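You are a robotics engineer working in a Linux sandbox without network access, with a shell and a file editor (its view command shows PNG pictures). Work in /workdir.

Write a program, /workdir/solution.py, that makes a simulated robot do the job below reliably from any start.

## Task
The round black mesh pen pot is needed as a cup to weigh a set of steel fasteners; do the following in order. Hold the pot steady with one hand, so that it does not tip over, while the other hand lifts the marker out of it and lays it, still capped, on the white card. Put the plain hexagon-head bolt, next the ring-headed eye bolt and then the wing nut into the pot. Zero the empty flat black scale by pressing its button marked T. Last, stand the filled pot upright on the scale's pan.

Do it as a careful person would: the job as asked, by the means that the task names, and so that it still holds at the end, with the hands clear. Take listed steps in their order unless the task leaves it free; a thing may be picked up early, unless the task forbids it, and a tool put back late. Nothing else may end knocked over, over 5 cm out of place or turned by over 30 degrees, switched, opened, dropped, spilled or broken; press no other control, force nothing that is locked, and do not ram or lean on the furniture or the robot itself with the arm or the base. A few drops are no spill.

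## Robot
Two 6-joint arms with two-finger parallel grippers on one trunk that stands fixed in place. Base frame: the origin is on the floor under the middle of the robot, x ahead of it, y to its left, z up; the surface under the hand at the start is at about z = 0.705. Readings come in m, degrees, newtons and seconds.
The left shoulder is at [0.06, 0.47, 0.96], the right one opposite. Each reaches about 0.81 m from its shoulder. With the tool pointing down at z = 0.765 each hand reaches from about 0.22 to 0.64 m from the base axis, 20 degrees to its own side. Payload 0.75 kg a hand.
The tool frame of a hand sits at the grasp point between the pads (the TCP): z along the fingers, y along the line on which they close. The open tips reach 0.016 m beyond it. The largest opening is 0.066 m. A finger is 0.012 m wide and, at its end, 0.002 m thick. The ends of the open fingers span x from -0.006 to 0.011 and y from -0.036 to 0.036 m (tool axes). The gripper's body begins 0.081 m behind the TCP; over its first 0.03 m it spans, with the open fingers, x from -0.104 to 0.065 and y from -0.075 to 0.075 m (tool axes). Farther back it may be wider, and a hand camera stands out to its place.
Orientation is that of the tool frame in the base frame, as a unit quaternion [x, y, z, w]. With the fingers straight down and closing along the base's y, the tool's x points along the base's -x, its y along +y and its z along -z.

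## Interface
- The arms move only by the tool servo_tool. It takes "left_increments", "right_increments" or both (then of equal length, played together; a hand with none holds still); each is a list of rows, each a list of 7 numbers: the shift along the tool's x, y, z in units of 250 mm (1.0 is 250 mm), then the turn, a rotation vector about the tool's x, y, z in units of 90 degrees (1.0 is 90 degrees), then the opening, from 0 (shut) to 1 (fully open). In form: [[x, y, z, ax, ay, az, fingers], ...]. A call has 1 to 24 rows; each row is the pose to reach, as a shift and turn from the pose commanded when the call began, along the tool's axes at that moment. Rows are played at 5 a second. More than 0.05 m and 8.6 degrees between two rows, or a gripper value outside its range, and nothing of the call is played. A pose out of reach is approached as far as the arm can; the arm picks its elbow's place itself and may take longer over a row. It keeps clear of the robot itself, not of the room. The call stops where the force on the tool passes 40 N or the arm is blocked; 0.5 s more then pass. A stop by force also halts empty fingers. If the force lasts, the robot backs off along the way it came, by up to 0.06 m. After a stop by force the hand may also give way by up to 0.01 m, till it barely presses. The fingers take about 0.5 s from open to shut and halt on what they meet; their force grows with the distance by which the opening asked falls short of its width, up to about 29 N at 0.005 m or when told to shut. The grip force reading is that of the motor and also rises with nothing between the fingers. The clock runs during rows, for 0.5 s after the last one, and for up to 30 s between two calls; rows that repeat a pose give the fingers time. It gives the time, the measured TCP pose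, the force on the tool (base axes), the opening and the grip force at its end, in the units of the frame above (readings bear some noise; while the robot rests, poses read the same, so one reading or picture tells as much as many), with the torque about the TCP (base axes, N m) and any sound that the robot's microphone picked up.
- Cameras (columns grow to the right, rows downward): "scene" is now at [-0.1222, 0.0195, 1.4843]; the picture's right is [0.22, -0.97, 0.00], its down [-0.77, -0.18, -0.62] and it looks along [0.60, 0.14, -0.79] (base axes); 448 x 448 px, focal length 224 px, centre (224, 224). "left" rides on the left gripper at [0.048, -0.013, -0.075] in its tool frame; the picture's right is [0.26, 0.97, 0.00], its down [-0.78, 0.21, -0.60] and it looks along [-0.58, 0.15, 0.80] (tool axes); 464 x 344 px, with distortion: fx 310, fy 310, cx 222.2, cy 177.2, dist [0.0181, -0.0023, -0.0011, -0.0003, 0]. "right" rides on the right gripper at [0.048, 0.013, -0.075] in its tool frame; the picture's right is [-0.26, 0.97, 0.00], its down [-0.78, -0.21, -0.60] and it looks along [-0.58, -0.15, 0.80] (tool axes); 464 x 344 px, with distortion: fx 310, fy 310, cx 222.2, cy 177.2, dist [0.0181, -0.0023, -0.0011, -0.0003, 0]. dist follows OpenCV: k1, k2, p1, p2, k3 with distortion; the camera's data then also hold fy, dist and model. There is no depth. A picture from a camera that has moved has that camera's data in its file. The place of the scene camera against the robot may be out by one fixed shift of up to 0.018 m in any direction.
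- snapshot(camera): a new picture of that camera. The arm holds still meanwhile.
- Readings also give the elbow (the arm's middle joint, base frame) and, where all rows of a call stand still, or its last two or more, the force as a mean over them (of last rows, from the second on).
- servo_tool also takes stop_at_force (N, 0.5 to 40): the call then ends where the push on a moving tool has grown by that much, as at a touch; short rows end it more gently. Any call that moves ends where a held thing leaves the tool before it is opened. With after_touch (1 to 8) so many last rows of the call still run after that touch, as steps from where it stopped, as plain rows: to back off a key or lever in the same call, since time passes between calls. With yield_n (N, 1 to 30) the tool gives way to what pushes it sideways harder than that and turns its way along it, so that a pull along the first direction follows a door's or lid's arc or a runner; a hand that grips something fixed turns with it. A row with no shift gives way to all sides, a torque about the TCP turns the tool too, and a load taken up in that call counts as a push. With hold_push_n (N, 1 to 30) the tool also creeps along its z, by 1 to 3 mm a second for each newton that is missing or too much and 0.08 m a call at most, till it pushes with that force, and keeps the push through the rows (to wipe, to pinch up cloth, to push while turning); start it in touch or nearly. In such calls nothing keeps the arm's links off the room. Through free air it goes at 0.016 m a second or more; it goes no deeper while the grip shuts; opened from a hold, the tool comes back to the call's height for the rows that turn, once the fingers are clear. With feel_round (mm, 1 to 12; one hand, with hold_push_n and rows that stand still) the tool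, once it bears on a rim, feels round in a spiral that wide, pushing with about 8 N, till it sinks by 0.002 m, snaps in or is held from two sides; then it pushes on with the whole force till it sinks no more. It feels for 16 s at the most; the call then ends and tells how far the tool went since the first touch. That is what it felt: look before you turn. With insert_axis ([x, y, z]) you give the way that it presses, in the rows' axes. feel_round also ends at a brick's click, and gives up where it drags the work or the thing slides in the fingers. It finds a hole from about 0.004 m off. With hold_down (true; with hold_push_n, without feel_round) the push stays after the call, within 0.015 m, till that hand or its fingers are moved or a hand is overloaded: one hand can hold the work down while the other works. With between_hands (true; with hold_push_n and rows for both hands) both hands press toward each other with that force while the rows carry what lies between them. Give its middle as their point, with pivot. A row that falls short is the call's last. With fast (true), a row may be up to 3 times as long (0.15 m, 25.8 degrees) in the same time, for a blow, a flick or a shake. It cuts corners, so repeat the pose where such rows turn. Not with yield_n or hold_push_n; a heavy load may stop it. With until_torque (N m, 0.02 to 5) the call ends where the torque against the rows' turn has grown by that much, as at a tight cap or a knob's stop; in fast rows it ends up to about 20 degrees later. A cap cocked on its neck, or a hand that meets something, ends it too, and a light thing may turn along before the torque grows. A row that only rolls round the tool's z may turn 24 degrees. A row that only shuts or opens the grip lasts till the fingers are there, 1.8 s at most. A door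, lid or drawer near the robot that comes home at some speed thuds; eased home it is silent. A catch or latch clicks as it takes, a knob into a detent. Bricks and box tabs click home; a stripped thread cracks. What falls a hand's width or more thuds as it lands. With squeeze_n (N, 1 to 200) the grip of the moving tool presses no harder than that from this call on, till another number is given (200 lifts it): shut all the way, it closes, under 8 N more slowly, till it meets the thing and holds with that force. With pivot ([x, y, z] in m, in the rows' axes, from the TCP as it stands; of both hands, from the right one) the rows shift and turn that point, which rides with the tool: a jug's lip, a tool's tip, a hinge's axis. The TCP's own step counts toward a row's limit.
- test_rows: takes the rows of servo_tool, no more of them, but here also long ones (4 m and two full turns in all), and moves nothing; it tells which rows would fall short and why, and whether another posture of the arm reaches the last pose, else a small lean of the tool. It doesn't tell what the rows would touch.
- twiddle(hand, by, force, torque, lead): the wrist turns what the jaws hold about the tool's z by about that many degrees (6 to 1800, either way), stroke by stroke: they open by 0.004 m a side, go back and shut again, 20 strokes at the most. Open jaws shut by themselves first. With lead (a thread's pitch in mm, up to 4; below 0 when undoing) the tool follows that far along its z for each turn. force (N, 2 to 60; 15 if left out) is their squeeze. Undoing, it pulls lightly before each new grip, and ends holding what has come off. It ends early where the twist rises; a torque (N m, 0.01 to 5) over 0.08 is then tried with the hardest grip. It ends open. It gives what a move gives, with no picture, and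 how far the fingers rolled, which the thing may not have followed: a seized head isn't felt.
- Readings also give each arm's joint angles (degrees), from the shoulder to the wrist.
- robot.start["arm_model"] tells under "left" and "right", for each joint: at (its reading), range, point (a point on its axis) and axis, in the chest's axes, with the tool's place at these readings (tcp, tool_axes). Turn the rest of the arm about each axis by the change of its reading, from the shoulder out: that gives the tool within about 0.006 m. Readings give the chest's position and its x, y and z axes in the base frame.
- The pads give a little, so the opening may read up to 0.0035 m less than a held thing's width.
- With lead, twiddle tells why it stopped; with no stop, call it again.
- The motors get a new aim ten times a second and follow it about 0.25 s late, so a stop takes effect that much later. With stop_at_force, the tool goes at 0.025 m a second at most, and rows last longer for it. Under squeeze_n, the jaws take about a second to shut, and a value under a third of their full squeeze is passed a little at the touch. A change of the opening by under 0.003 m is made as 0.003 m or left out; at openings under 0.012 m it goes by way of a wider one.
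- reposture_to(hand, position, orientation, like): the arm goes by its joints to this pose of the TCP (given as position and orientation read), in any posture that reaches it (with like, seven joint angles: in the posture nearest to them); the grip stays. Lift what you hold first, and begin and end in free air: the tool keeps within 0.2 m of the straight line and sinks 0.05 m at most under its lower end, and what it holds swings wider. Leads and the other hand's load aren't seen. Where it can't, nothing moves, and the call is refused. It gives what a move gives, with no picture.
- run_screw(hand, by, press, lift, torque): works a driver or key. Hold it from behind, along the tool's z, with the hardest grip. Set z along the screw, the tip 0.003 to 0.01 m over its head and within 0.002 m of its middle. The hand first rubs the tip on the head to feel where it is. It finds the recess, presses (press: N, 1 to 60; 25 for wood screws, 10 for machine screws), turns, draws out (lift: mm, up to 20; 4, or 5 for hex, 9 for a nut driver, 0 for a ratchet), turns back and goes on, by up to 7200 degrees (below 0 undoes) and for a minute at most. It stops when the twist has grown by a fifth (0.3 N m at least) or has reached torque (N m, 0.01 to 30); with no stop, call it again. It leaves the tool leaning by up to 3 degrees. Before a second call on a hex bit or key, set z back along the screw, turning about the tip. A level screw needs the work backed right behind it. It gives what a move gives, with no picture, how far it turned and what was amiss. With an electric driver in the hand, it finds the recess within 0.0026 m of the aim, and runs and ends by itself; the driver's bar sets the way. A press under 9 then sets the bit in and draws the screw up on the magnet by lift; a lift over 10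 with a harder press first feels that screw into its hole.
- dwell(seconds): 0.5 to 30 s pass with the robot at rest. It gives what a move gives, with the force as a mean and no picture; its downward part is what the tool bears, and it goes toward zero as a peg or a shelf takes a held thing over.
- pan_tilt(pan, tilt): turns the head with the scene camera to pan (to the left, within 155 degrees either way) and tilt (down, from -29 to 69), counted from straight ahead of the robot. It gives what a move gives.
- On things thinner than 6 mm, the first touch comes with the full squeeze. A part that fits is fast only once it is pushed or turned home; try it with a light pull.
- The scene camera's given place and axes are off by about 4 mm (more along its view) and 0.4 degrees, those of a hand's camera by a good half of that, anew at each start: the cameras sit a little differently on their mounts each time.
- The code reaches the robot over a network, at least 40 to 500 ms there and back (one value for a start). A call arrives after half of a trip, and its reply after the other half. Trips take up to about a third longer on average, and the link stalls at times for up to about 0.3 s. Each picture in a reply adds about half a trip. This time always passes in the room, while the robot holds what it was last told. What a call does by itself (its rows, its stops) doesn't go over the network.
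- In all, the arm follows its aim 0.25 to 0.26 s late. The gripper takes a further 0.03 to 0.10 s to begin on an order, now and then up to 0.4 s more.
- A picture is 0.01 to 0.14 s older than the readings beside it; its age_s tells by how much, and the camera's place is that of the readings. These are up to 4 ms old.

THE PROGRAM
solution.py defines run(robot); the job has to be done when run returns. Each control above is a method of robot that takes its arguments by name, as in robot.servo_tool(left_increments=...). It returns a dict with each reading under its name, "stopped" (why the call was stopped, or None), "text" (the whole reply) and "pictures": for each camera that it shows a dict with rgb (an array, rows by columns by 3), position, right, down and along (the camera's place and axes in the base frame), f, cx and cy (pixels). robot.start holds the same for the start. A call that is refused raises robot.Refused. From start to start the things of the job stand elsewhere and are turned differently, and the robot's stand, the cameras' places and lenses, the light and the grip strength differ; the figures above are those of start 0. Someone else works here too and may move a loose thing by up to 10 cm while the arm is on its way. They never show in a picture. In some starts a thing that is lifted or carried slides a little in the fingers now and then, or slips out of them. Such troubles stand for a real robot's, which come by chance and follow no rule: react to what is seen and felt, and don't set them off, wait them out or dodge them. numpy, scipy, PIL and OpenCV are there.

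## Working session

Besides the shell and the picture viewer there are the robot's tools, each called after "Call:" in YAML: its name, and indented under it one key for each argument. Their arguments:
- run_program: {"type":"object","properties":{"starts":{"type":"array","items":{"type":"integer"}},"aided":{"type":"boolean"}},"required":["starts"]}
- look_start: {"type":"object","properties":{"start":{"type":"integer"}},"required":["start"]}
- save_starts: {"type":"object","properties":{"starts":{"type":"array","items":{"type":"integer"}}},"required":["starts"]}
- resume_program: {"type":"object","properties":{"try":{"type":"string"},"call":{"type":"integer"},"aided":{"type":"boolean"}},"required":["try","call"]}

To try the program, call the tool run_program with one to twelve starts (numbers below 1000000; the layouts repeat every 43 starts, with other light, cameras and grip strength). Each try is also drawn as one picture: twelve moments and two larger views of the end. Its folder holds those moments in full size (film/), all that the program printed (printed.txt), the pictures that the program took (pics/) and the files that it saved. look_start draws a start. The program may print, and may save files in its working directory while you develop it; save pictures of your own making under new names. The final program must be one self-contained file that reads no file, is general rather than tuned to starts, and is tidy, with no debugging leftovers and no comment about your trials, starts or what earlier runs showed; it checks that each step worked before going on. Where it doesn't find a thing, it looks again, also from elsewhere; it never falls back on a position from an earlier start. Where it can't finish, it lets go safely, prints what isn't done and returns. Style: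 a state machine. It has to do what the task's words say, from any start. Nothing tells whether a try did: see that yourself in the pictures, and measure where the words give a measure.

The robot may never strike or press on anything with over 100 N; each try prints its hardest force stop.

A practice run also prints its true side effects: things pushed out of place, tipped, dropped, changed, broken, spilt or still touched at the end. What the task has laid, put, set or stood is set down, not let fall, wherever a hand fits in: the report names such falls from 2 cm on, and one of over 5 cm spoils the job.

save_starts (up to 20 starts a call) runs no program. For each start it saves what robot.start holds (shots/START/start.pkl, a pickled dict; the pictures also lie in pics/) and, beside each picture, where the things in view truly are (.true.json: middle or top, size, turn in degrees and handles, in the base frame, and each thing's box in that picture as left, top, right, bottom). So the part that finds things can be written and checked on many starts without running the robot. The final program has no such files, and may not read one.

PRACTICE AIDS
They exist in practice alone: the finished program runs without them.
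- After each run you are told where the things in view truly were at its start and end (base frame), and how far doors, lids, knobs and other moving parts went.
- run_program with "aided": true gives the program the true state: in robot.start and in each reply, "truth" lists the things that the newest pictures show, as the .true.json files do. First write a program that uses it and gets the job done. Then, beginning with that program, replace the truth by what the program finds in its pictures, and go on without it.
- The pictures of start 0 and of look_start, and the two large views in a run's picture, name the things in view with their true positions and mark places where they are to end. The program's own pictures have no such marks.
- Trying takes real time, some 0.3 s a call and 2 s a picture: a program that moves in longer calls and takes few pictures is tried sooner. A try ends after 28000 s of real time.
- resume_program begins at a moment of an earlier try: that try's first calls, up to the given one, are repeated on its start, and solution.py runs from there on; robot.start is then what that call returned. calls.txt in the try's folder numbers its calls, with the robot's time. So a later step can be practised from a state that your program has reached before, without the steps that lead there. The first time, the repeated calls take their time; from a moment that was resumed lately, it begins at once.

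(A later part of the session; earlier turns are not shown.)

```bash
cd /workdir; cat parts/p5b_*
```

```text
# ---------------------------------------------------------------------------------------------
# Planning: each plan is the cheapest of many candidate postures that are in reach and clear
# ---------------------------------------------------------------------------------------------

class Setback(Exception):
    """A step did not work; the state machine decides how to go on."""


class NoWay(Setback):
    """No plan was found."""


Plan = namedtuple("Plan", "cost side p R")   # a tool pose for one hand

OPEN_SIGHT = np.array([-0.006, 0, 0.02])  # toward where a camera sees best, in tool axes, with the fingers open
FULL_SIGHT = np.array([0.022, 0, 0.02])   # and with something between them
JOINT_WEIGHT = np.array([2, 2, 2, 0.7, 1, 0.5])
NO_LOAD = np.zeros((0, 3))
ABOVE = 0.08 * UP                      # from where a hand comes straight down on its work


def travel(a, b):
    return np.linalg.norm((a - b) * JOINT_WEIGHT, axis=-1)


class Space:
    """What one arm has to keep clear of. Its fingers, though nothing else, may meet what is `touched`."""

    def __init__(self, arm, obstacles, clutter, touched=()):
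        self.side, self.stops = arm.side, arm.stops
        self.obstacles, self.clutter, self.touched = list(obstacles), clutter, list(touched)

    def cost(self, p, R, opening, base=0.0, load=NO_LOAD, room=0.025, keep=400):
        """The base cost plus how cramped each pose is; infinite where it is impossible or not among the best."""
        q = inverse(self.side, p, R)
        margin = joint_margin(q)
        strain = 2 * shortfall(margin, 12 * DEG) + shortfall(q[:, 2] - JOINT_LOW[2], STRETCHED - JOINT_LOW[2])
        strain += sum(8 * shortfall(travel(q, stop), 0.8) for stop in self.stops)
        cost = np.where(margin > 0, base + strain, np.inf)
        order = np.argsort(cost)[:np.isfinite(cost).sum()]
        result = np.full(len(q), np.inf)
        for chosen in np.array_split(order, len(order) // keep + 1) if len(order) else []:
            if result.min() + 1 < cost[chosen[0]]:
                break
            body = arm_gap(self.side, q[chosen], BODY_POINTS, self.obstacles + self.touched)
            fingers = gap(place(p[chosen], R[chosen], np.vstack([finger_points(opening), load])), self.obstacles)
            crowded = self.clutter(place(p[chosen], R[chosen], hand_points(opening))).min(-1)
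            cramp = 8 * shortfall(body, room) + 8 * shortfall(fingers, room / 2) + 3 * shortfall(crowded, 0.025)
            result[chosen] = np.where((body > room / 3) & (fingers > room / 10), cost[chosen] + cramp, np.inf)
        return result

    def best(self, p, R, cost, what):
        if not np.isfinite(cost).any():
            raise NoWay(f"the {self.side} hand has no way to {what}")
        i = cost.argmin()
        return Plan(cost[i], self.side, p[i], R[i])


def reach_cost(side, p, R):
    """The cost of a pose in free air, by its joints alone."""
    margin = joint_margin(inverse(side, p, R))
    return np.where(margin > 0, shortfall(margin, 10 * DEG), np.inf)


def look_poses(side, target, distances, leans, sight):
    """Tool poses in which a hand's camera sees the target, and the directions from it to the camera."""
    distance, lean, azimuth, roll = choices(distances, np.multiply(leans, DEG), np.arange(0, 360, 30) * DEG,
                                            np.arange(0, 360, 20) * DEG)
    back = np.cos(lean)[:, None] * UP + np.sin(lean)[:, None] * heading(azimuth)
    R = tool_frame(-back, heading(roll)) @ tool_frame(sight - CAMERA_AT[side], np.eye(3)[1]).T
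    p = target + distance[:, None] * back - R @ CAMERA_AT[side]
    usable = np.isfinite(reach_cost(side, p, R)) & ((lean > 0) | (azimuth == 0))
    return p[usable], R[usable], back[usable]


def parking(side):
    return inverse(side, np.array([0.3, 0.44 * np.sign(SHOULDER[side][1]), 1.05]), tool_frame([0.15, 0, -1], np.eye(3)[1]))


def plan_survey_look(arm, space, target, used):
    """A safe posture for looking at the target that differs most from those already used."""
    p, R, _ = look_poses(arm.side, target, (0.3, 0.38), (0, 20, 35, 45), OPEN_SIGHT)
    q = inverse(arm.side, p, R)
    safe = (arm_gap(arm.side, q, arm.points(), space.obstacles) > 0.04) & (np.abs(q[:, 3]) < 80 * DEG) & (p[:, 0] < 0.6)
    safe &= q[:, 2] > STRETCHED
    novelty = np.min([travel(q, other) for other in used], 0) if used else 0
    return space.best(p, R, np.where(safe, 0.2 * travel(q, arm.q) - novelty, np.inf), "look")


def plan_look(arm, space, target, radius, distances, screens, shunned=()):
    """A pose from which the camera sees all within radius of the target, past the screening obstacles,
    as steeply as may be and not from the shunned directions."""
    p, R, back = look_poses(arm.side, target, distances, (0, 12, 24, 34, 44), FULL_SIGHT if arm.held else OPEN_SIGHT)
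    if not len(p):
        raise NoWay(f"the {arm.side} hand cannot get near enough to look")
    eye, aims = p + R @ CAMERA_AT[arm.side], np.vstack([target, target + ring(radius, 0.0, 4)[0]])
    rays = aims[:, None] + np.linspace(0.04, 1, 17)[:, None] * (eye[:, None] - aims)[:, :, None]
    base = (0.25 * travel(inverse(arm.side, p, R), arm.q) + 6 * (1 - back[:, 2])
            + 4 * np.linalg.norm(eye - target, axis=-1) + 2 * (gap(rays, screens) < 0.008).sum(-1)
            + 0.4 * (space.clutter(rays).min(-1) < 0).sum(-1))
    for direction in shunned:
        base += 6 * shortfall(np.linalg.norm(back - direction, axis=-1), 40 * DEG)
    return space.best(p, R, space.cost(p, R, max(arm.order, arm.width), base, arm.load, room=0.06), "look")


RAISED = ((0, 0), (7, 0), (16, 0), (28, 0), (35, 25))   # degrees at the shoulder and at the elbow


def plan_route(arm, goal, space, wanted=0.035):
    """Postures through which the arm gets to the goal: straight, or raised or drawn in on the way."""
    start, points, obstacles = arm.q, arm.points(), space.obstacles + space.touched
    end_gaps = arm_gap(arm.side, np.array([start, goal]), points, obstacles)

    def waypoints(q):
        p, R = forward(arm.side, q)
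        inward = unit((SHOULDER[arm.side] - p) * (1, 1, 0))
        drawn_in = inverse(arm.side, p + np.array([-0.07 * R[:, 2], 0.09 * inward + 0.02 * UP]), R)
        raised = q + np.array([(0, -up, bend, 0, 0, 0) for up, bend in RAISED]) * DEG
        return np.clip([*raised, *drawn_in], JOINT_LOW, JOINT_HIGH)

    paths = np.array([(start, first, last, goal) for first in waypoints(start) for last in waypoints(goal)])
    lengths = travel(paths[:, 1:], paths[:, :-1])
    best, best_cost = None, np.inf
    for path, length in sorted(zip(paths, lengths), key=lambda pair: pair[1].sum()):
        if length.sum() >= best_cost:
            break
        fine = np.vstack([np.linspace(a, b, 2 + int(n / 0.06)) for a, b, n in zip(path, path[1:], length)])
        p, R = forward(arm.side, fine)
        needed = np.minimum(wanted, np.min(end_gaps + 0.3 * np.linalg.norm(p[:, None] - p[[0, -1]], axis=-1), 1))
        lack = np.max(needed - arm_gap(arm.side, fine, points, obstacles))
        cost = length.sum() + 300 * max(lack - 0.003, 0) + 3 * shortfall(space.clutter(place(p, R, points)).min(), 0.03)
        if lack < 0.02 and cost < best_cost:
            best, best_cost = path[1:], cost
    if best is None:
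        raise NoWay(f"the {arm.side} arm has no clear way")
    return best


# How each thing that lies on the table is gripped: where along it, its height and thickness there, the
# opening to come with, the best pitch (wrist toward its x), and how far askew the fingers may shut on it.
Grip = namedtuple("Grip", "spot height thickness opening pitch skew")
GRIPS = {"bolt": Grip(0.012, 0.006, 0.010, 0.028, 30 * DEG, 30 * DEG),
         "eye bolt": Grip(0.020, 0.004, 0.008, 0.026, 33 * DEG, 30 * DEG),
         "wing nut": Grip(0.0, 0.005, 0.012, 0.030, 0.0, 45 * DEG),
         "marker": Grip(0.0, 0.009, 0.018, 0.038, 0.0, 15 * DEG)}
HOVER = 0.035
RELEASE = 0.008   # by how much the fingers open in the pot


def grip_plans(space, thing):
    """The best ways to grip a thing that lies on the table with the fingertips, each with another pitch."""
    grip = GRIPS[thing.name]
    pitch, roll, skew, facing = choices(np.arange(-44, 45, 11) * DEG, np.arange(-36, 37, 6) * DEG,
                                        np.linspace(-grip.skew, grip.skew, 7), (-1, 1))
    along = heading(thing.yaw + skew)
    R = spin(roll[:, None] * along) @ tool_frame(-np.cos(pitch)[:, None] * UP - np.sin(pitch)[:, None] * along,
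                                                 facing[:, None] * np.cross(UP, along))
    ends = finger_corners(grip.thickness)[:, 0].reshape(-1, 3) - FINGER_END
    end_height = -place(np.zeros(3), R, ends)[..., 2].min(-1)
    # With the head behind the fingers the grip is nearer to it, so that more of the shank goes ahead.
    end = thing.point(0, 0, grip.height) + np.outer(np.minimum(grip.spot, np.where(pitch < 0, 0.008, 1)), thing.axes[:, 0])
    p = end + ((end_height - grip.height) / R[:, 2, 2])[:, None] * R[..., 2] - R @ FINGER_END
    base = (np.abs(pitch - grip.pitch) / (60 * DEG) + (pitch / (42 * DEG)) ** 6 + (skew / grip.skew) ** 2
            + (roll / (grip.thickness * 1500 * DEG)) ** 2 + reach_cost(space.side, p + ABOVE, R))
    cost = space.cost(p, R, grip.opening, base)
    best = [np.where(pitch == value, cost, np.inf).argmin() for value in np.unique(pitch[np.isfinite(cost)])]
    return sorted((Plan(cost[i], space.side, p[i], R[i]) for i in best), key=lambda plan: plan.cost)


def held_points(thing, p, R):
    """Where a fastener's corners are in the tool frame, once the fingers have shut on it and lined it up."""
    along = unit(np.cross(R[:, 1], UP))
    along *= np.sign(along @ heading(thing.yaw))
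    spot = (p + R @ FINGER_END - thing.p) @ heading(thing.yaw)
    middle = thing.p + spot * (heading(thing.yaw) - along)
    points = (place(middle, np.stack([along, np.cross(UP, along), UP], -1), np.vstack(SHAPES[thing.name])) - p) @ R
    return points - (0, (points[:, 1].min() + points[:, 1].max()) / 2, 0)


def letting_go(load, width):
    """The opening at which all of the load that lies behind the fingertips can fall past them."""
    return max(width + RELEASE, 2 * np.abs(load[load[:, 2] < TIP - 0.01, 1]).max(initial=0) + RELEASE / 2)


def plan_insertion(space, pot, load, width):
    """The pose that brings the load deepest into the pot, with the fingers free to let go of it."""
    opening = letting_go(load, width)
    R = pointing_down(*choices(np.arange(0, 360, 20) * DEG, np.arange(1, 66, 9) * DEG,
                               np.arange(0, 360, 20) * DEG))
    R = R[np.isfinite(reach_cost(space.side, pot.p + POT_HEIGHT * UP, R))]
    middle, points = (load.min(0) + load.max(0)) / 2, np.vstack([load, finger_points(opening)])
    poses = []
    for share in (0.0, 0.4, 0.7, 0.85, 1.0):
        anchor = share * middle + (1 - share) * np.array([0, 0, -0.012])
        around = place(np.zeros(3), R, points - anchor)
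        radius = level_distance(around)
        level = np.where(np.abs(radius - POT_RADIUS + 0.002) < 0.0065, POT_HEIGHT + 0.005, 0.03)
        level[:, :len(load)] = 0.025
        height = (level - around[..., 2]).max(1)
        play = POT_INSIDE - radius[:, :len(load)].max(1)
        fall = height + R[:, 2] @ (middle - anchor)
        base = 40 * fall + 5 * shortfall(play, 0.014) + 3 * shortfall(POT_HEIGHT - fall, 0.03)
        poses.append((pot.p + height[:, None] * UP - R @ anchor, R, np.where(play > 0.002, base, np.inf)))
    p, R, base = (np.concatenate(column) for column in zip(*poses))
    base = base + reach_cost(space.side, p + 0.11 * UP, R)
    return space.best(p, R, space.cost(p, R, opening, base, room=0.02), "reach into the pot")


def plan_press(space, scale):
    yaw, lean, azimuth = choices(np.arange(0, 360, 20) * DEG, np.array([1, 12, 24, 34]) * DEG, np.arange(0, 360, 30) * DEG)
    R = pointing_down(yaw, lean, azimuth)
    p = scale.point(*BUTTON_AT, BUTTON_HEIGHT) + 0.005 * np.sin(lean)[:, None] * UP - R @ FINGER_END
    base = (lean / (15 * DEG)) ** 2 + 0.3 * np.abs(inverse(space.side, p, R)[:, 5]) + reach_cost(space.side, p + ABOVE, R)
    return space.best(p, R, space.cost(p, R, 0.0, base), "reach the button")


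PINCH_OPENING = 0.028
POT_TRAVEL = TABLE + 0.046   # the level on which the pot is carried


def pinch_poses(space, pot, depth, most_tilt):
    """Poses with one finger in the pot and one outside, their tips that deep; with their costs."""
    bearing, tilt, facing = choices(np.arange(0, 360, 12) * DEG, np.linspace(-most_tilt, most_tilt, 13), (-1, 1))
    outward, onward = heading(bearing), heading(bearing + np.pi / 2)
    R = tool_frame(np.sin(tilt)[:, None] * onward - np.cos(tilt)[:, None] * UP, facing[:, None] * outward)
    # The stretch of the flat finger that meets the round wall is centred on the pinch's bearing.
    z = np.linspace(TIP, -0.04, 57)
    edges = np.vstack([np.c_[np.interp(-z, -FINGER[:, 0], FINGER[:, k]), 0 * z, z] for k in (1, 2)]) - FINGER_END
    edges = place(np.zeros(3), R, edges)
    ahead = np.where(edges[..., 2] < depth, dot(edges, onward[:, None]), np.nan)
    low, high = np.nanmin(ahead, 1), np.nanmax(ahead, 1)
    radius = (POT_RADIUS + np.sqrt(POT_INSIDE ** 2 - np.minimum((high - low) / 2, 0.03) ** 2)) / 2
    p = (pot.p + radius[:, None] * outward - ((low + high) / 2)[:, None] * onward + (POT_HEIGHT - depth) * UP
         - R @ FINGER_END)
    base = (tilt / (28 * DEG)) ** 2 + reach_cost(space.side, p + ABOVE, R)
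    return p, R, space.cost(p, R, PINCH_OPENING, base, keep=1000)


Carry = namedtuple("Carry", "cost pinch setting foot")   # the poses at both ends, and the pot's new place


def plan_carry(space, pot, goal):
    """The best pinch and the pose with which one hand stands the pot at the goal, or very near it."""
    p, R, cost = pinch_poses(space, pot, 0.022, 48 * DEG)
    space.best(p, R, cost, "pinch the pot")
    p, R, cost = (values[np.isfinite(cost)] for values in (p, R, cost))
    yaw, nearer = choices(np.arange(-75, 76, 15) * DEG, (0.0, 0.015))
    feet = goal + nearer[:, None] * unit((SHOULDER[space.side] - goal) * (1, 1, 0))

    def carried(share, lift):
        swivel = turn(2, share * yaw)
        return pot.p + share * (feet - pot.p) + lift * UP + apply(swivel, (p - pot.p)[:, None]), swivel @ R[:, None]

    base = (yaw / (60 * DEG)) ** 2 + 30 * nearer + reach_cost(space.side, *carried(1, 0))
    base += sum(reach_cost(space.side, *carried(share, 0.06)) for share in (0.33, 0.66, 1))
    rows, way = np.arange(len(p)), base.argmin(1)
    end_p, end_R = (values[rows, way] for values in carried(1, 0))
    cost = space.cost(end_p, end_R, PINCH_OPENING, cost + base[rows, way], keep=1000)
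    setting, i = space.best(end_p, end_R, cost, "carry the pot there"), cost.argmin()
    return Carry(cost[i], Plan(cost[i], space.side, p[i], R[i]), setting, feet[way[i]])


MARKER_OPENING = 0.042
MARKER_PAD = np.array([0.003, 0.0, 0.009])   # where the marker's axis crosses the pads
MARKER_HOLD = 0.013                          # and how far that is from the cap's end


def marker_lift(marker):
    """The move that takes the marker out of the pot: steeper than its axis, so that it leaves the rim."""
    return 0.125 * unit(marker.axis + 0.6 * UP)


def held_marker(marker, p, R):
    """Where the marker's corners are in the tool frame, once the fingers have shut on its cap and lined it up."""
    axis = unit(marker.axis @ R * (1, 0, 1))
    return Marker((marker.point(MARKER_HOLD) - p) @ R * (1, 0, 1) + MARKER_HOLD * axis, axis, marker.score).corners()


def laying_poses(space, card, load):
    """Poses that lay the marker, whose corners in the tool frame are the load, on the card; with costs."""
    middle = load.mean(0)
    axis = np.linalg.svd(load - middle, full_matrices=False)[2][0]
    skew, half, roll = choices(np.arange(-45, 46, 15) * DEG, (0, np.pi), np.arange(-36, 37, 12) * DEG)
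    along = heading(card.yaw + skew + half)
    R = spin(roll[:, None] * along) @ tool_frame(along, UP) @ tool_frame(axis, -UP).T
    p = card.p + (CARD_HEIGHT + MARKER_RADIUS) * UP - R @ middle
    base = (skew / (22 * DEG)) ** 2 + (roll / (22 * DEG)) ** 2 + reach_cost(space.side, p + ABOVE, R)
    return p, R, space.cost(p, R, 0.036, base)


Takings = namedtuple("Takings", "side cost p R")   # rows of poses: before the grip, grip, half up, up, card


def plan_takings(space, table_space, marker, card):
    """Ways to take the marker by its cap and lay it on the card."""
    angle, bearing, facing = choices(np.arange(45, 96, 10) * DEG, np.arange(0, 360, 12) * DEG, (-1, 1))
    aside = heading(bearing) @ tool_frame(marker.axis, np.eye(3)[1]).T
    z = -np.cos(angle)[:, None] * marker.axis - np.sin(angle)[:, None] * aside
    R = tool_frame(z, facing[:, None] * np.cross(marker.axis, aside))
    p, lift = marker.point(MARKER_HOLD) - R @ MARKER_PAD, marker_lift(marker)
    path = np.stack([p - 0.05 * z + 0.015 * UP, p, p + lift / 2, p + lift], 1)
    base = ((angle - 75 * DEG) / (35 * DEG)) ** 2 + 1.5 * (1 + z[:, 2])
    cost = base + reach_cost(space.side, path[:, 2:], R[:, None]).sum(1)
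    for k in (0, 1):
        cost = space.cost(path[:, k], R, MARKER_OPENING, cost, keep=1000)
    cost = space.cost(p, R, 2 * MARKER_RADIUS, cost, room=0.014, keep=1000)
    options, layings = [], {}
    for i in np.argsort(cost)[:min(np.isfinite(cost).sum(), 60)]:
        if (angle[i], facing[i]) not in layings:
            layings[angle[i], facing[i]] = laying_poses(table_space, card, (marker.corners() - p[i]) @ R[i])
        lay_p, lay_R, lay_cost = layings[angle[i], facing[i]]
        other_way = dot(lay_R[..., 0], lay_R[lay_cost.argmin(), :, 0]) < 0
        for k in {lay_cost.argmin(), np.where(other_way, lay_cost, np.inf).argmin()}:
            if np.isfinite(lay_cost[k]):
                options.append((cost[i] + lay_cost[k], np.vstack([path[i], lay_p[k]]), [R[i]] * 4 + [lay_R[k]]))
    if not options:
        raise NoWay(f"the {space.side} hand has no way to take the marker to the card")
    return Takings(space.side, *map(np.array, zip(*options)))


def costs_beside(takings, holder, below=np.inf):
    """The costs of the takings next to the arm that holds the pot; those not below the limit are left out."""
    hopeful, cost = takings.cost < below, np.full(len(takings.cost), np.inf)
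    if hopeful.any():
        q = inverse(takings.side, takings.p[hopeful], takings.R[hopeful])
        room = arm_gap(takings.side, q, hand_points(MARKER_OPENING), holder).min(1)
        cost[hopeful] = np.where(room > 0.01, takings.cost[hopeful] + 10 * shortfall(room, 0.035), np.inf)
    return cost


def plan_hold(space, pot, marker, takings):
    """The pinch that steadies the pot and leaves the most room for the marker and the hand that takes it."""
    p, R, cost = pinch_poses(space, pot, 0.015, 60 * DEG)
    rising = [marker.moved(share * marker_lift(marker)).obstacle() for share in (0, 0.3, 0.6, 1)]
    cost = cost + 8 * shortfall(gap(place(p, R, hand_points(0.01)), rising), 0.025)
    total = np.full(len(p), np.inf)
    for i in np.argsort(cost)[:np.isfinite(cost).sum()]:
        holder = arm_obstacles(space.side, inverse(space.side, p[i], R[i]), 0.01)
        total[i] = cost[i] + costs_beside(takings, holder, total.min() - cost[i]).min()
    return space.best(p, R, total, "hold the pot beside the other hand")


def cheapest(planner, options):
    """The cheapest of the plans that the planner makes for the options."""
    plans, trouble = [], NoWay("there is nothing to choose from")
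    for option in options:
        try:
            plans.append(planner(option))
        except NoWay as setback:
            trouble = setback
    if not plans:
        raise trouble
    return min(plans, key=lambda plan: plan.cost)
```

```bash
cd /workdir; cat parts/p6_* parts/p7_*
```

```text
# ---------------------------------------------------------------------------------------------
# Moving
# ---------------------------------------------------------------------------------------------

STEP = 0.003
GENTLE_SQUEEZE, FULL_SQUEEZE = 6, 200
FIRM_GRIP = 16   # newtons that the full squeeze has to reach
GRIP_WIDTHS = {"pot": (0.001, 0.015), "marker": (0.012, 0.024), "bolt": (0.005, 0.021), "eye bolt": (0.003, 0.012),
               "wing nut": (0.001, 0.022)}


class Arm:
    """One arm, moved in true coordinates: readings are corrected by the learnt joint offsets.

    The soft joints rest off their command. That difference (the lead) is kept through a move and
    trimmed by the readings afterwards.
    """

    def __init__(self, body, side):
        self.body, self.side = body, side
        self.camera = Camera(side)
        self.command = self.read_pose()
        self.order = self.width        # the opening that was last asked for
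        self.held = None               # the name of what the fingers hold
        self.load = NO_LOAD            # and its corners, in the tool frame
        self.rest = None               # a pose in which that thing would stand or lie safely
        self.way_out = None            # a pose in free air that the hand can slide back to
        self.stops = []                # postures in which the arm has been stopped; plans avoid them

    def reading(self, name):
        return self.body.readings[f"{self.side}_{name}"]

    def read_pose(self):
        return np.array(self.reading("position")), Rotation.from_quat(self.reading("orientation")).as_matrix()

    @property
    def width(self):
        return float(self.reading("width"))

    @property
    def offsets(self):
        return self.camera.errors[:6]

    @property
    def q(self):
        return inverse(self.side, *self.read_pose()) + self.offsets

    @property
    def pose(self):
        return forward(self.side, self.q)

    @property
    def lead(self):
        return inverse(self.side, *self.command) + self.offsets - self.q

    def points(self):
        return np.vstack([hand_points(max(self.width, self.order)), self.load])

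    def obstacles(self):
        return arm_obstacles(self.side, self.q, self.width)

    def play(self, path, speed, rest=2, patience=2, **options):
        """Command the joint angles of a path, in rows of at most `speed` metres.

        A stretched arm goes slowly, and more slowly still once its own friction has stopped it.
        """
        corners = [inverse(self.side, *self.command)] + [q - self.offsets for q in path]
        fine = np.vstack(corners[:1] + [np.linspace(a, b, 2 + int(np.abs(b - a).max() / (0.25 * DEG)))[1:]
                                        for a, b in zip(corners, corners[1:])])
        fine[:, 2] = np.maximum(fine[:, 2], UPPER_BEND + 8 * DEG)
        p, R = forward(self.side, fine)
        effort = np.cumsum(np.max([np.linalg.norm(np.diff(p, axis=0), axis=1) / speed,
                                   Rotation.from_matrix(flip(R[:-1]) @ R[1:]).magnitude() / (7.5 * DEG),
                                   np.abs(np.diff(np.minimum(fine[:, 2], STRETCHED))) / ((0.5 + patience) * DEG)], 0))
        marks = np.linspace(0, effort[-1], int(effort[-1]) + 2)[1:]
        rows = list(np.minimum(np.searchsorted(effort, marks), len(effort) - 1) + 1) + [-1] * rest
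        while rows:
            batch, rows = rows[:24], rows[24:]
            p0, R0 = self.command
            increments = [[*map(float, (p[i] - p0) @ R0 / 0.25), *map(float, spin_of(R0.T @ R[i]) / (90 * DEG)),
                           float(np.clip(self.order / FULL_OPENING, 0, 1))] for i in batch]
            reply = self.body.call("servo_tool", **{f"{self.side}_increments": increments}, **options)
            self.command = p[batch[-1]], R[batch[-1]]
            if reply["stopped"] or f"{self.side} hand out of reach" in reply["text"]:
                self.command = self.read_pose()
                reason = reply["stopped"] or "out of reach"
                if not patience or "force" not in reason or self.q[2] > STRETCHED:
                    self.stops += [self.q] * ("held thing" not in reason)
                    raise Setback(f"the {self.side} arm has stopped: {reason}")
                ahead = fine[travel(fine + self.offsets, self.q).argmin():] + self.offsets
                return self.play(ahead, speed / 2, rest, patience - 1, **options)

    def lead_toward(self, q):
        """The lead for a move to q: the shoulder starts only once its slack is taken up."""
        lead, change = self.lead, q[1] - self.q[1]
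        if change > 0.1 * DEG:
            lead[1] = max(lead[1], 0.3 * DEG)
        elif change < -0.1 * DEG:
            lead[1] = min(lead[1], -1.2 * DEG)
        return lead

    def swing(self, path):
        """Move by the joints through the given postures."""
        self.play([q - (0, 0.5 * DEG, 0, 0, 0, 0) for q in path], 0.035)

    def slide(self, p, R, speed=0.015, within=0.003, tries=3):
        """Move in a straight line, then trim until the hand is within that distance."""
        p0, R0 = self.pose
        t = np.linspace(0, 1, 9)[1:, None]
        path = inverse(self.side, p0 + t * (p - p0), R0 @ spin(t * spin_of(R0.T @ R)))
        goal = path[-1]
        if np.abs(np.diff(np.vstack([self.q, path]), axis=0)).max() > 40 * DEG:
            raise Setback(f"the {self.side} wrist cannot follow a straight line here")
        self.play(path + self.lead_toward(goal), speed)
        for _ in range(tries):
            if np.linalg.norm(self.pose[0] - p) < within:
                break
            self.play([self.q + 0.8 * (goal - self.q) + self.lead_toward(goal)], speed)

    def lower(self, p, R, above=0.008, below=0.008, press=0.001, until=None):
        """Come down in small steps onto something that is expected in this pose, and rest on it.

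        The command is left `press` lower than where the hand came to bear. A sound may end the move
        sooner. Gives the height of the hand over that pose.
        """
        self.slide(p + above * UP, R, speed=0.01, tries=1)
        stalls, free_lead = 0, self.lead
        for _ in range(int((above + below) / STEP) + 6):
            height = self.pose[0][2] - p[2]
            if height < -below:
                break
            self.slide(p + (height - STEP) * UP, R, tries=0)
            if until and self.body.heard(until):
                return self.pose[0][2] - p[2]
            if height - (self.pose[0][2] - p[2]) > STEP / 3:
                stalls, free_lead = 0, self.lead
            elif (stalls := stalls + 1) > (height > STEP):
                self.play([inverse(self.side, self.pose[0] - press * UP, R) + free_lead], 0.01, rest=1)
                return self.pose[0][2] - p[2]
        raise Setback(f"the {self.side} hand met nothing where it came down")

    def push_down(self, depth):
        p, R = forward(self.side, self.q + self.lead)
        self.play([inverse(self.side, p - depth * UP, R)], 0.01, rest=1)

    def rise(self):
        """Go back to free air."""
        if self.way_out:
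            way_out, self.way_out = self.way_out, None
            self.slide(*way_out, within=0.015, tries=2)

    def set_fingers(self, opening, **options):
        self.order = float(np.clip(opening, 0, FULL_OPENING))
        self.play([self.q + self.lead], 0.01, rest=3, **options)

    def grip(self, name, squeezes=(FULL_SQUEEZE,)):
        """Shut the fingers on a thing, with one squeeze after the other, and anew if they stay slack.

        Their width then has to fit the thing.
        """
        opening = self.order
        for squeeze in squeezes:
            self.set_fingers(0, squeeze_n=squeeze)
        for _ in range(2):
            if self.fits(name) and self.reading("gripper_force") < min(0.6 * squeezes[-1], FIRM_GRIP):
                self.set_fingers(self.width + 0.005)
                self.set_fingers(0)
        if not self.fits(name):
            self.set_fingers(opening)
            raise Setback(f"the {self.side} hand did not get hold of the {name}")
        self.held, self.rest = name, self.pose

    def fits(self, name):
        return GRIP_WIDTHS[name][0] < self.width < GRIP_WIDTHS[name][1]

    def check_hold(self):
        if not self.fits(self.held):
            raise Setback(f"the {self.held} has slipped out of the {self.side} hand")

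    def release(self, wider):
        self.held, self.load = None, NO_LOAD
        self.set_fingers(self.width + wider, squeeze_n=FULL_SQUEEZE)


class Body:
    """The robot with its latest readings."""

    def __init__(self, robot):
        self.robot = robot
        self.readings = dict(robot.start)
        self.sounds = []
        self.arms = {side: Arm(self, side) for side in SIDES}
        self.cameras = {"scene": Camera("scene"), **{side: arm.camera for side, arm in self.arms.items()}}

    def call(self, control, **arguments):
        reply = getattr(self.robot, control)(**arguments)
        self.readings.update(reply)
        self.sounds += [line for line in reply["text"].splitlines() if line.startswith("heard")]
        return reply

    def look(self, name):
        return View(self.cameras[name], self.call("snapshot", camera=name)["pictures"][name], self.arms)

    def heard(self, sound):
        return any(sound in line for line in self.sounds)

    def other(self, arm):
        return self.arms[SIDES[1 - SIDES.index(arm.side)]]


# ---------------------------------------------------------------------------------------------
# The robot at the table: moves that keep clear of what is known, and looks that add to it
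# ---------------------------------------------------------------------------------------------

# How each thing is looked at: the height aimed at, the radius to be seen and the camera's distances.
LOOKS = {"scale": (0.018, 0.11, (0.32, 0.38)), "card": (0.0, 0.07, (0.24, 0.29)), "pot": (0.09, 0.05, (0.19, 0.24, 0.29)),
         "close": (0.005, 0.035, (0.19, 0.23)), "wide": (0.005, 0.08, (0.30, 0.36))}
STANDING_SCORE, LYING_SCORE = 0.15, 0.3   # from which the marker counts as found in the pot and on the table
RIM_SCORE = 0.55                          # and the pot on the scale


class Worker:
    def __init__(self, robot):
        self.body, self.bench = Body(robot), Bench()
        self.arms = self.body.arms
        self.things = self.bench.things
        self.doubted = set()   # things that have to be looked for before they are used
        self.misses = Counter()   # of grips, by thing and hand
        self.alarms = {}       # where things were expected and not seen, in the present step

    def holding(self, name):
        return next((arm for arm in self.arms.values() if arm.held == name), None)

    def free_arms(self, target):
        """The arms that hold nothing, the nearest first."""
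        nearest = [self.arms[SIDES[i]] for i in np.argsort(shoulder_distances(target))]
        return [arm for arm in nearest if not arm.held]

    def space(self, arm, *touching):
        """What an arm has to keep clear of in a job for which the other one is parked, unless that is in use."""
        other = self.body.other(arm)
        obstacles = [DECK, *arm_obstacles(other.side, other.q if other.held else parking(other.side), other.width),
                     *self.bench.obstacles(touching)]
        touched = [self.bench.obstacle("pot")] if "pot" in touching else []
        (touched if "table" in touching else obstacles).append(table_top)
        return Space(arm, obstacles, self.bench.clutter, touched)

    def route(self, arm, goal):
        arm.rise()
        obstacles = [DECK, table_top, *self.body.other(arm).obstacles(), *self.bench.obstacles()]
        arm.swing(plan_route(arm, goal, Space(arm, obstacles, self.bench.clutter)))

    def park(self, arm, loaded=False):
        if (not arm.held or loaded and arm.held != "pot") and travel(arm.q, parking(arm.side)) > 0.4:
            self.route(arm, parking(arm.side))

    def go(self, arm, p, R):
        self.park(self.body.other(arm))
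        self.route(arm, inverse(arm.side, p, R))

    def approach(self, plan, hover, opening=None, above=ABOVE):
        """Bring a hand straight down to that height over its planned pose. Gives the arm."""
        arm = self.arms[plan.side]
        arm.rise()
        arm.order = arm.order if opening is None else opening
        self.go(arm, plan.p + above, plan.R)
        arm.way_out = plan.p + above, plan.R
        arm.slide(plan.p + hover * UP, plan.R)
        return arm

    # Looking

    def look_at(self, target, kind, arms=None, shunned=()):
        """Take a picture of a place with the first of the arms that can get there."""
        height, radius, distances = LOOKS[kind]
        target = np.r_[target[:2], min(target[2], TABLE + SCALE_HEIGHT) + height]
        for arm in arms or self.free_arms(target):
            arm.rise()
            arm.order = arm.order if arm.held else FULL_OPENING
            screens = self.space(arm, *[kind, "marker"] * (kind == "pot"), "scale", *FASTENERS, "table").obstacles
            barred = list(shunned)
            for _ in range(3):
                with suppress(NoWay):
                    plan = plan_look(arm, self.space(arm), target, radius, distances, screens, barred)
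                    barred.append(unit(plan.p + plan.R @ CAMERA_AT[arm.side] - target))
                    self.go(arm, plan.p, plan.R)
                    return self.body.look(arm.side)
        raise NoWay("no hand can get near enough to look")

    def update(self, view, name, reach=0.16):
        """Take a thing's place from a picture. Gives the sighting, if there is one."""
        known = self.things.get(name)
        sighting = sight(view, name, known, reach)
        if sighting:
            self.things[name] = sighting.thing
            if name == "scale" and known and not sighting.shows_display:
                sighting.thing.yaw += np.pi * round((known.yaw - sighting.thing.yaw) / np.pi)
            if name == "pot" and known and self.bench.marker:
                self.bench.marker = self.bench.marker.moved(sighting.thing.p - known.p)
        return sighting

    def locate(self, name, arms=None, shunned=()):
        """Look for the scale, the card or the pot from one side after the other. Gives its sighting.

        After two looks in vain the arms clear the scene camera's view, and what that shows will do.
        """
        shunned = list(shunned)
        for attempt in range(5):
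            for arm in self.arms.values() if attempt == 2 else ():
                self.park(arm, loaded=True)
            afar = None
            if attempt or name not in self.things:
                afar = self.update(self.body.look("scene"), name, 1.0 if attempt > 1 else 0.16)
            known, sighting = self.things.get(name), None
            target = known.p if known else self.bench.next_to_search(self.things["pot"].p, 0.25)
            with suppress(NoWay):
                view = self.look_at(target, name if known and attempt != 3 else "wide", arms, shunned)
                sighting = self.update(view, name)
                self.bench.take_in(view)
                if not sighting or sighting.thing.shift_from(known or sighting.thing) < 0.02:
                    shunned.append(unit(view.pose()[0] - target))
            sighting = sighting or (afar if attempt > 1 else None)
            if sighting and (name != "scale" or sighting.shows_display or attempt > 2):
                self.doubted.discard(name)
                return sighting
        raise Setback(f"the {name} cannot be found")

    def known(self, name, arms=None):
        """The scale, the card or the pot; it is looked for first if its place is in doubt."""
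        if name in self.doubted or name not in self.things:
            self.locate(name, arms)
        return self.things[name]

    def confirm(self, arm, name, spot=(0, 0)):
        """Check from where the hand is that a thing has stayed in place.

        Gives how far from its expected place the hand sees that spot of it.
        """
        expected = self.things[name]
        own = Sighting(self.body.look(arm.side), expected)
        if own.agrees(expected) and own.firmness > 2:
            return own.thing.point(*spot) - expected.point(*spot)
        if not own.agrees(expected) and not Sighting(self.body.look("scene"), expected).agrees(expected):
            self.raise_alarm(name)
        return np.zeros(3)

    def raise_alarm(self, name):
        """Have a thing looked for anew, unless that has been done and it was found in this very place."""
        if name not in self.alarms or self.alarms[name].shift_from(self.things[name]) > 0.008:
            self.alarms[name] = self.things[name]
            self.doubted.add(name)
            raise Setback(f"the {name} is not seen in its place")

    def study_marker(self, arms):
        """Look at the pot from two sides for the marker in it. Gives the pictures."""
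        views, shunned = [], [self.bench.marker.axis] if self.bench.marker else []
        while len(views) < 2:
            pot = self.things["pot"]
            if self.holding("pot"):
                sighting = Sighting(self.look_at(pot.p, "pot", arms, shunned), pot)
                self.things["pot"] = sighting.thing if sighting.agrees(pot) else pot
            else:
                sighting = self.locate("pot", arms, shunned)
                views = views if sighting.thing.shift_from(pot) < 0.01 or len(shunned) > 3 else []
            views.append(sighting.view)
            shunned.append(unit(sighting.view.pose()[0] - pot.point(0, 0, POT_HEIGHT)))
        return views

    def search_marker(self, centre, looks):
        """Look for the marker on the table, ever farther from a place. Tells whether two looks in a row agreed."""
        self.things.pop("marker", None)
        self.bench.doubt(centre, 0.45)
        last = None
        while last or looks > 0:
            looks -= 1
            try:
                view = self.look_at(last.p, "card") if last else self.look_at(self.bench.next_to_search(centre, 0.12), "wide")
            except NoWay:
                last = None
                continue
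            marker = marker_lying(view, last and last.p)
            if last and marker.score >= LYING_SCORE and marker.shift_from(last) < 0.015:
                self.things["marker"], self.bench.marker = marker, None
                return True
            self.bench.take_in(view)
            last = marker if marker.score >= LYING_SCORE and looks > -2 else None
        return False

    def search(self, name, centre, radius, looks=18):
        """Look for a fastener, first where there are clues to it, till it is seen well from close by.

        Gives that sighting or None, and the poorer glimpses of it on the way.
        """
        visited, sides, glimpses = [], [], []
        for attempt in range(looks):
            clue = self.bench.clue(name, visited, 0.5 if attempt % 3 == 2 else 0.8, centre, radius)
            target = clue.p if clue else self.bench.next_to_search(centre, radius)
            shunned = [side for place, side in zip(visited, sides) if np.linalg.norm(place - target) < 0.04]
            visited.append(target)
            try:
                view = self.look_at(target, "close" if clue else "wide", shunned=shunned)
            except NoWay:
                sides.append(UP)
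                continue
            sides.append(unit(view.pose()[0] - target))
            shown = [thing for thing in self.bench.take_in(view) if thing.name == name]
            if (found := self.things.get(name)) in shown and view.pixel_size(found.p) < 0.0009:
                return found, glimpses
            glimpses += shown
            if clue and clue.name == name and clue.score >= SURE and not attempt:
                centre, radius = clue.p, 0.12
                self.bench.doubt(centre, 0.13)
        return None, glimpses

    # Handling

    def pinch(self, plan, squeezes):
        """Take the pot by its wall. Gives the arm."""
        arm = self.approach(plan, 0.05, PINCH_OPENING)
        shift = self.confirm(arm, "pot")
        arm.slide(plan.p + shift + 0.03 * UP, plan.R, within=0.002)
        arm.slide(plan.p + shift, plan.R, speed=0.008, within=0.002)
        arm.grip("pot", squeezes)
        return arm

    def see_again(self, arm, thing):
        """Check from just above a thing that it still lies there. Gives its place as seen from there."""
        if thing.name == "marker":
            self.confirm(arm, "marker")
            return thing
        view = self.body.look(arm.side)
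        seen = Oddness(view, Grid.around(thing.p, 0.1, 0.001), self.bench.hidden(view)).follow(thing) or thing
        if seen.score < 0.5 or seen.shift_from(thing) > 0.012:
            self.raise_alarm(thing.name)
            return thing
        return seen

    def pick(self, plan, thing):
        """Take a thing that lies on the table with the fingertips, and lift it."""
        grip = GRIPS[thing.name]
        arm = self.approach(plan, HOVER, grip.opening)
        seen = self.see_again(arm, thing)
        p = plan.p + seen.p - thing.p
        self.misses[thing.name, arm.side] += 1
        # A hand that leans sideways meets the table early with its lower finger, so it shuts in two stages.
        roll = abs(plan.R[2, 1])
        for opening, above in ((grip.opening, 0.008), (grip.thickness + 0.007, 0.0))[:1 + (roll > 0.15)]:
            if opening != arm.order:
                arm.set_fingers(opening)
            if arm.lower(p + (opening - grip.thickness) / 2 * roll * UP, plan.R, above) > 0.007:
                raise Setback(f"the {arm.side} hand met something over the {thing.name}")
        arm.grip(thing.name)
        arm.load = held_points(seen, p, plan.R)
        self.bench.forget(thing, thing.name)
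        arm.rise()
        arm.check_hold()
        self.misses[thing.name, arm.side] -= 1

    def set_down(self, arm, p, R):
        """Lower what the hand holds till it bears in this pose, let go of it and rise.

        What can roll is let go with the fingertips clear of the table, and they leave it slowly.
        """
        arm.lower(p, R, above=0.014, below=0.014, press=-0.004)
        if arm.held != "pot":
            arm.slide(arm.pose[0] + 0.002 * UP, R, speed=0.003, tries=0)
        arm.check_hold()
        arm.release(0.016)
        arm.slide(arm.pose[0] + 0.016 * UP, R, speed=0.003, tries=0)
        arm.rise()

    def put_back(self, arm):
        """Free a hand safely: what it holds is set down where it was taken or was meant to lie."""
        p, R = arm.rest
        if arm.held == "pot" and not len(arm.load):
            arm.release(0.016)
            arm.rise()
            self.doubted.add("pot")
            return
        if arm.held == "pot":
            arm.slide(p + (POT_TRAVEL - self.things["pot"].p[2]) * UP, R, speed=0.012)
            arm.way_out = p + ABOVE, R
        else:
            self.approach(Plan(0, arm.side, p, R), HOVER)
        self.set_down(arm, p, R)

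    def carry_pot(self, carry, onto=None):
        """Stand the pot in another place: on the table, or on the thing that is named."""
        arm = self.pinch(carry.pinch, (GENTLE_SQUEEZE, FULL_SQUEEZE))
        p, R = arm.rest
        pot = self.things["pot"]
        arm.load, arm.way_out = (rod(pot.p, pot.p + POT_HEIGHT * UP, POT_RADIUS, 16) - p) @ R, None
        self.doubted.add("pot")
        arm.slide(p + (POT_TRAVEL - pot.p[2]) * UP, R, speed=0.008, within=0.005)
        arm.check_hold()
        p, R = carry.setting.p, carry.setting.R
        arm.slide(p + (POT_TRAVEL - carry.foot[2]) * UP, R, speed=0.012)
        arm.check_hold()
        if onto:
            self.confirm(arm, onto)
        arm.way_out = p + ABOVE, R
        self.set_down(arm, p, R)
        self.things["pot"] = Thing("pot", carry.foot, 0.0, level=carry.foot[2])
```

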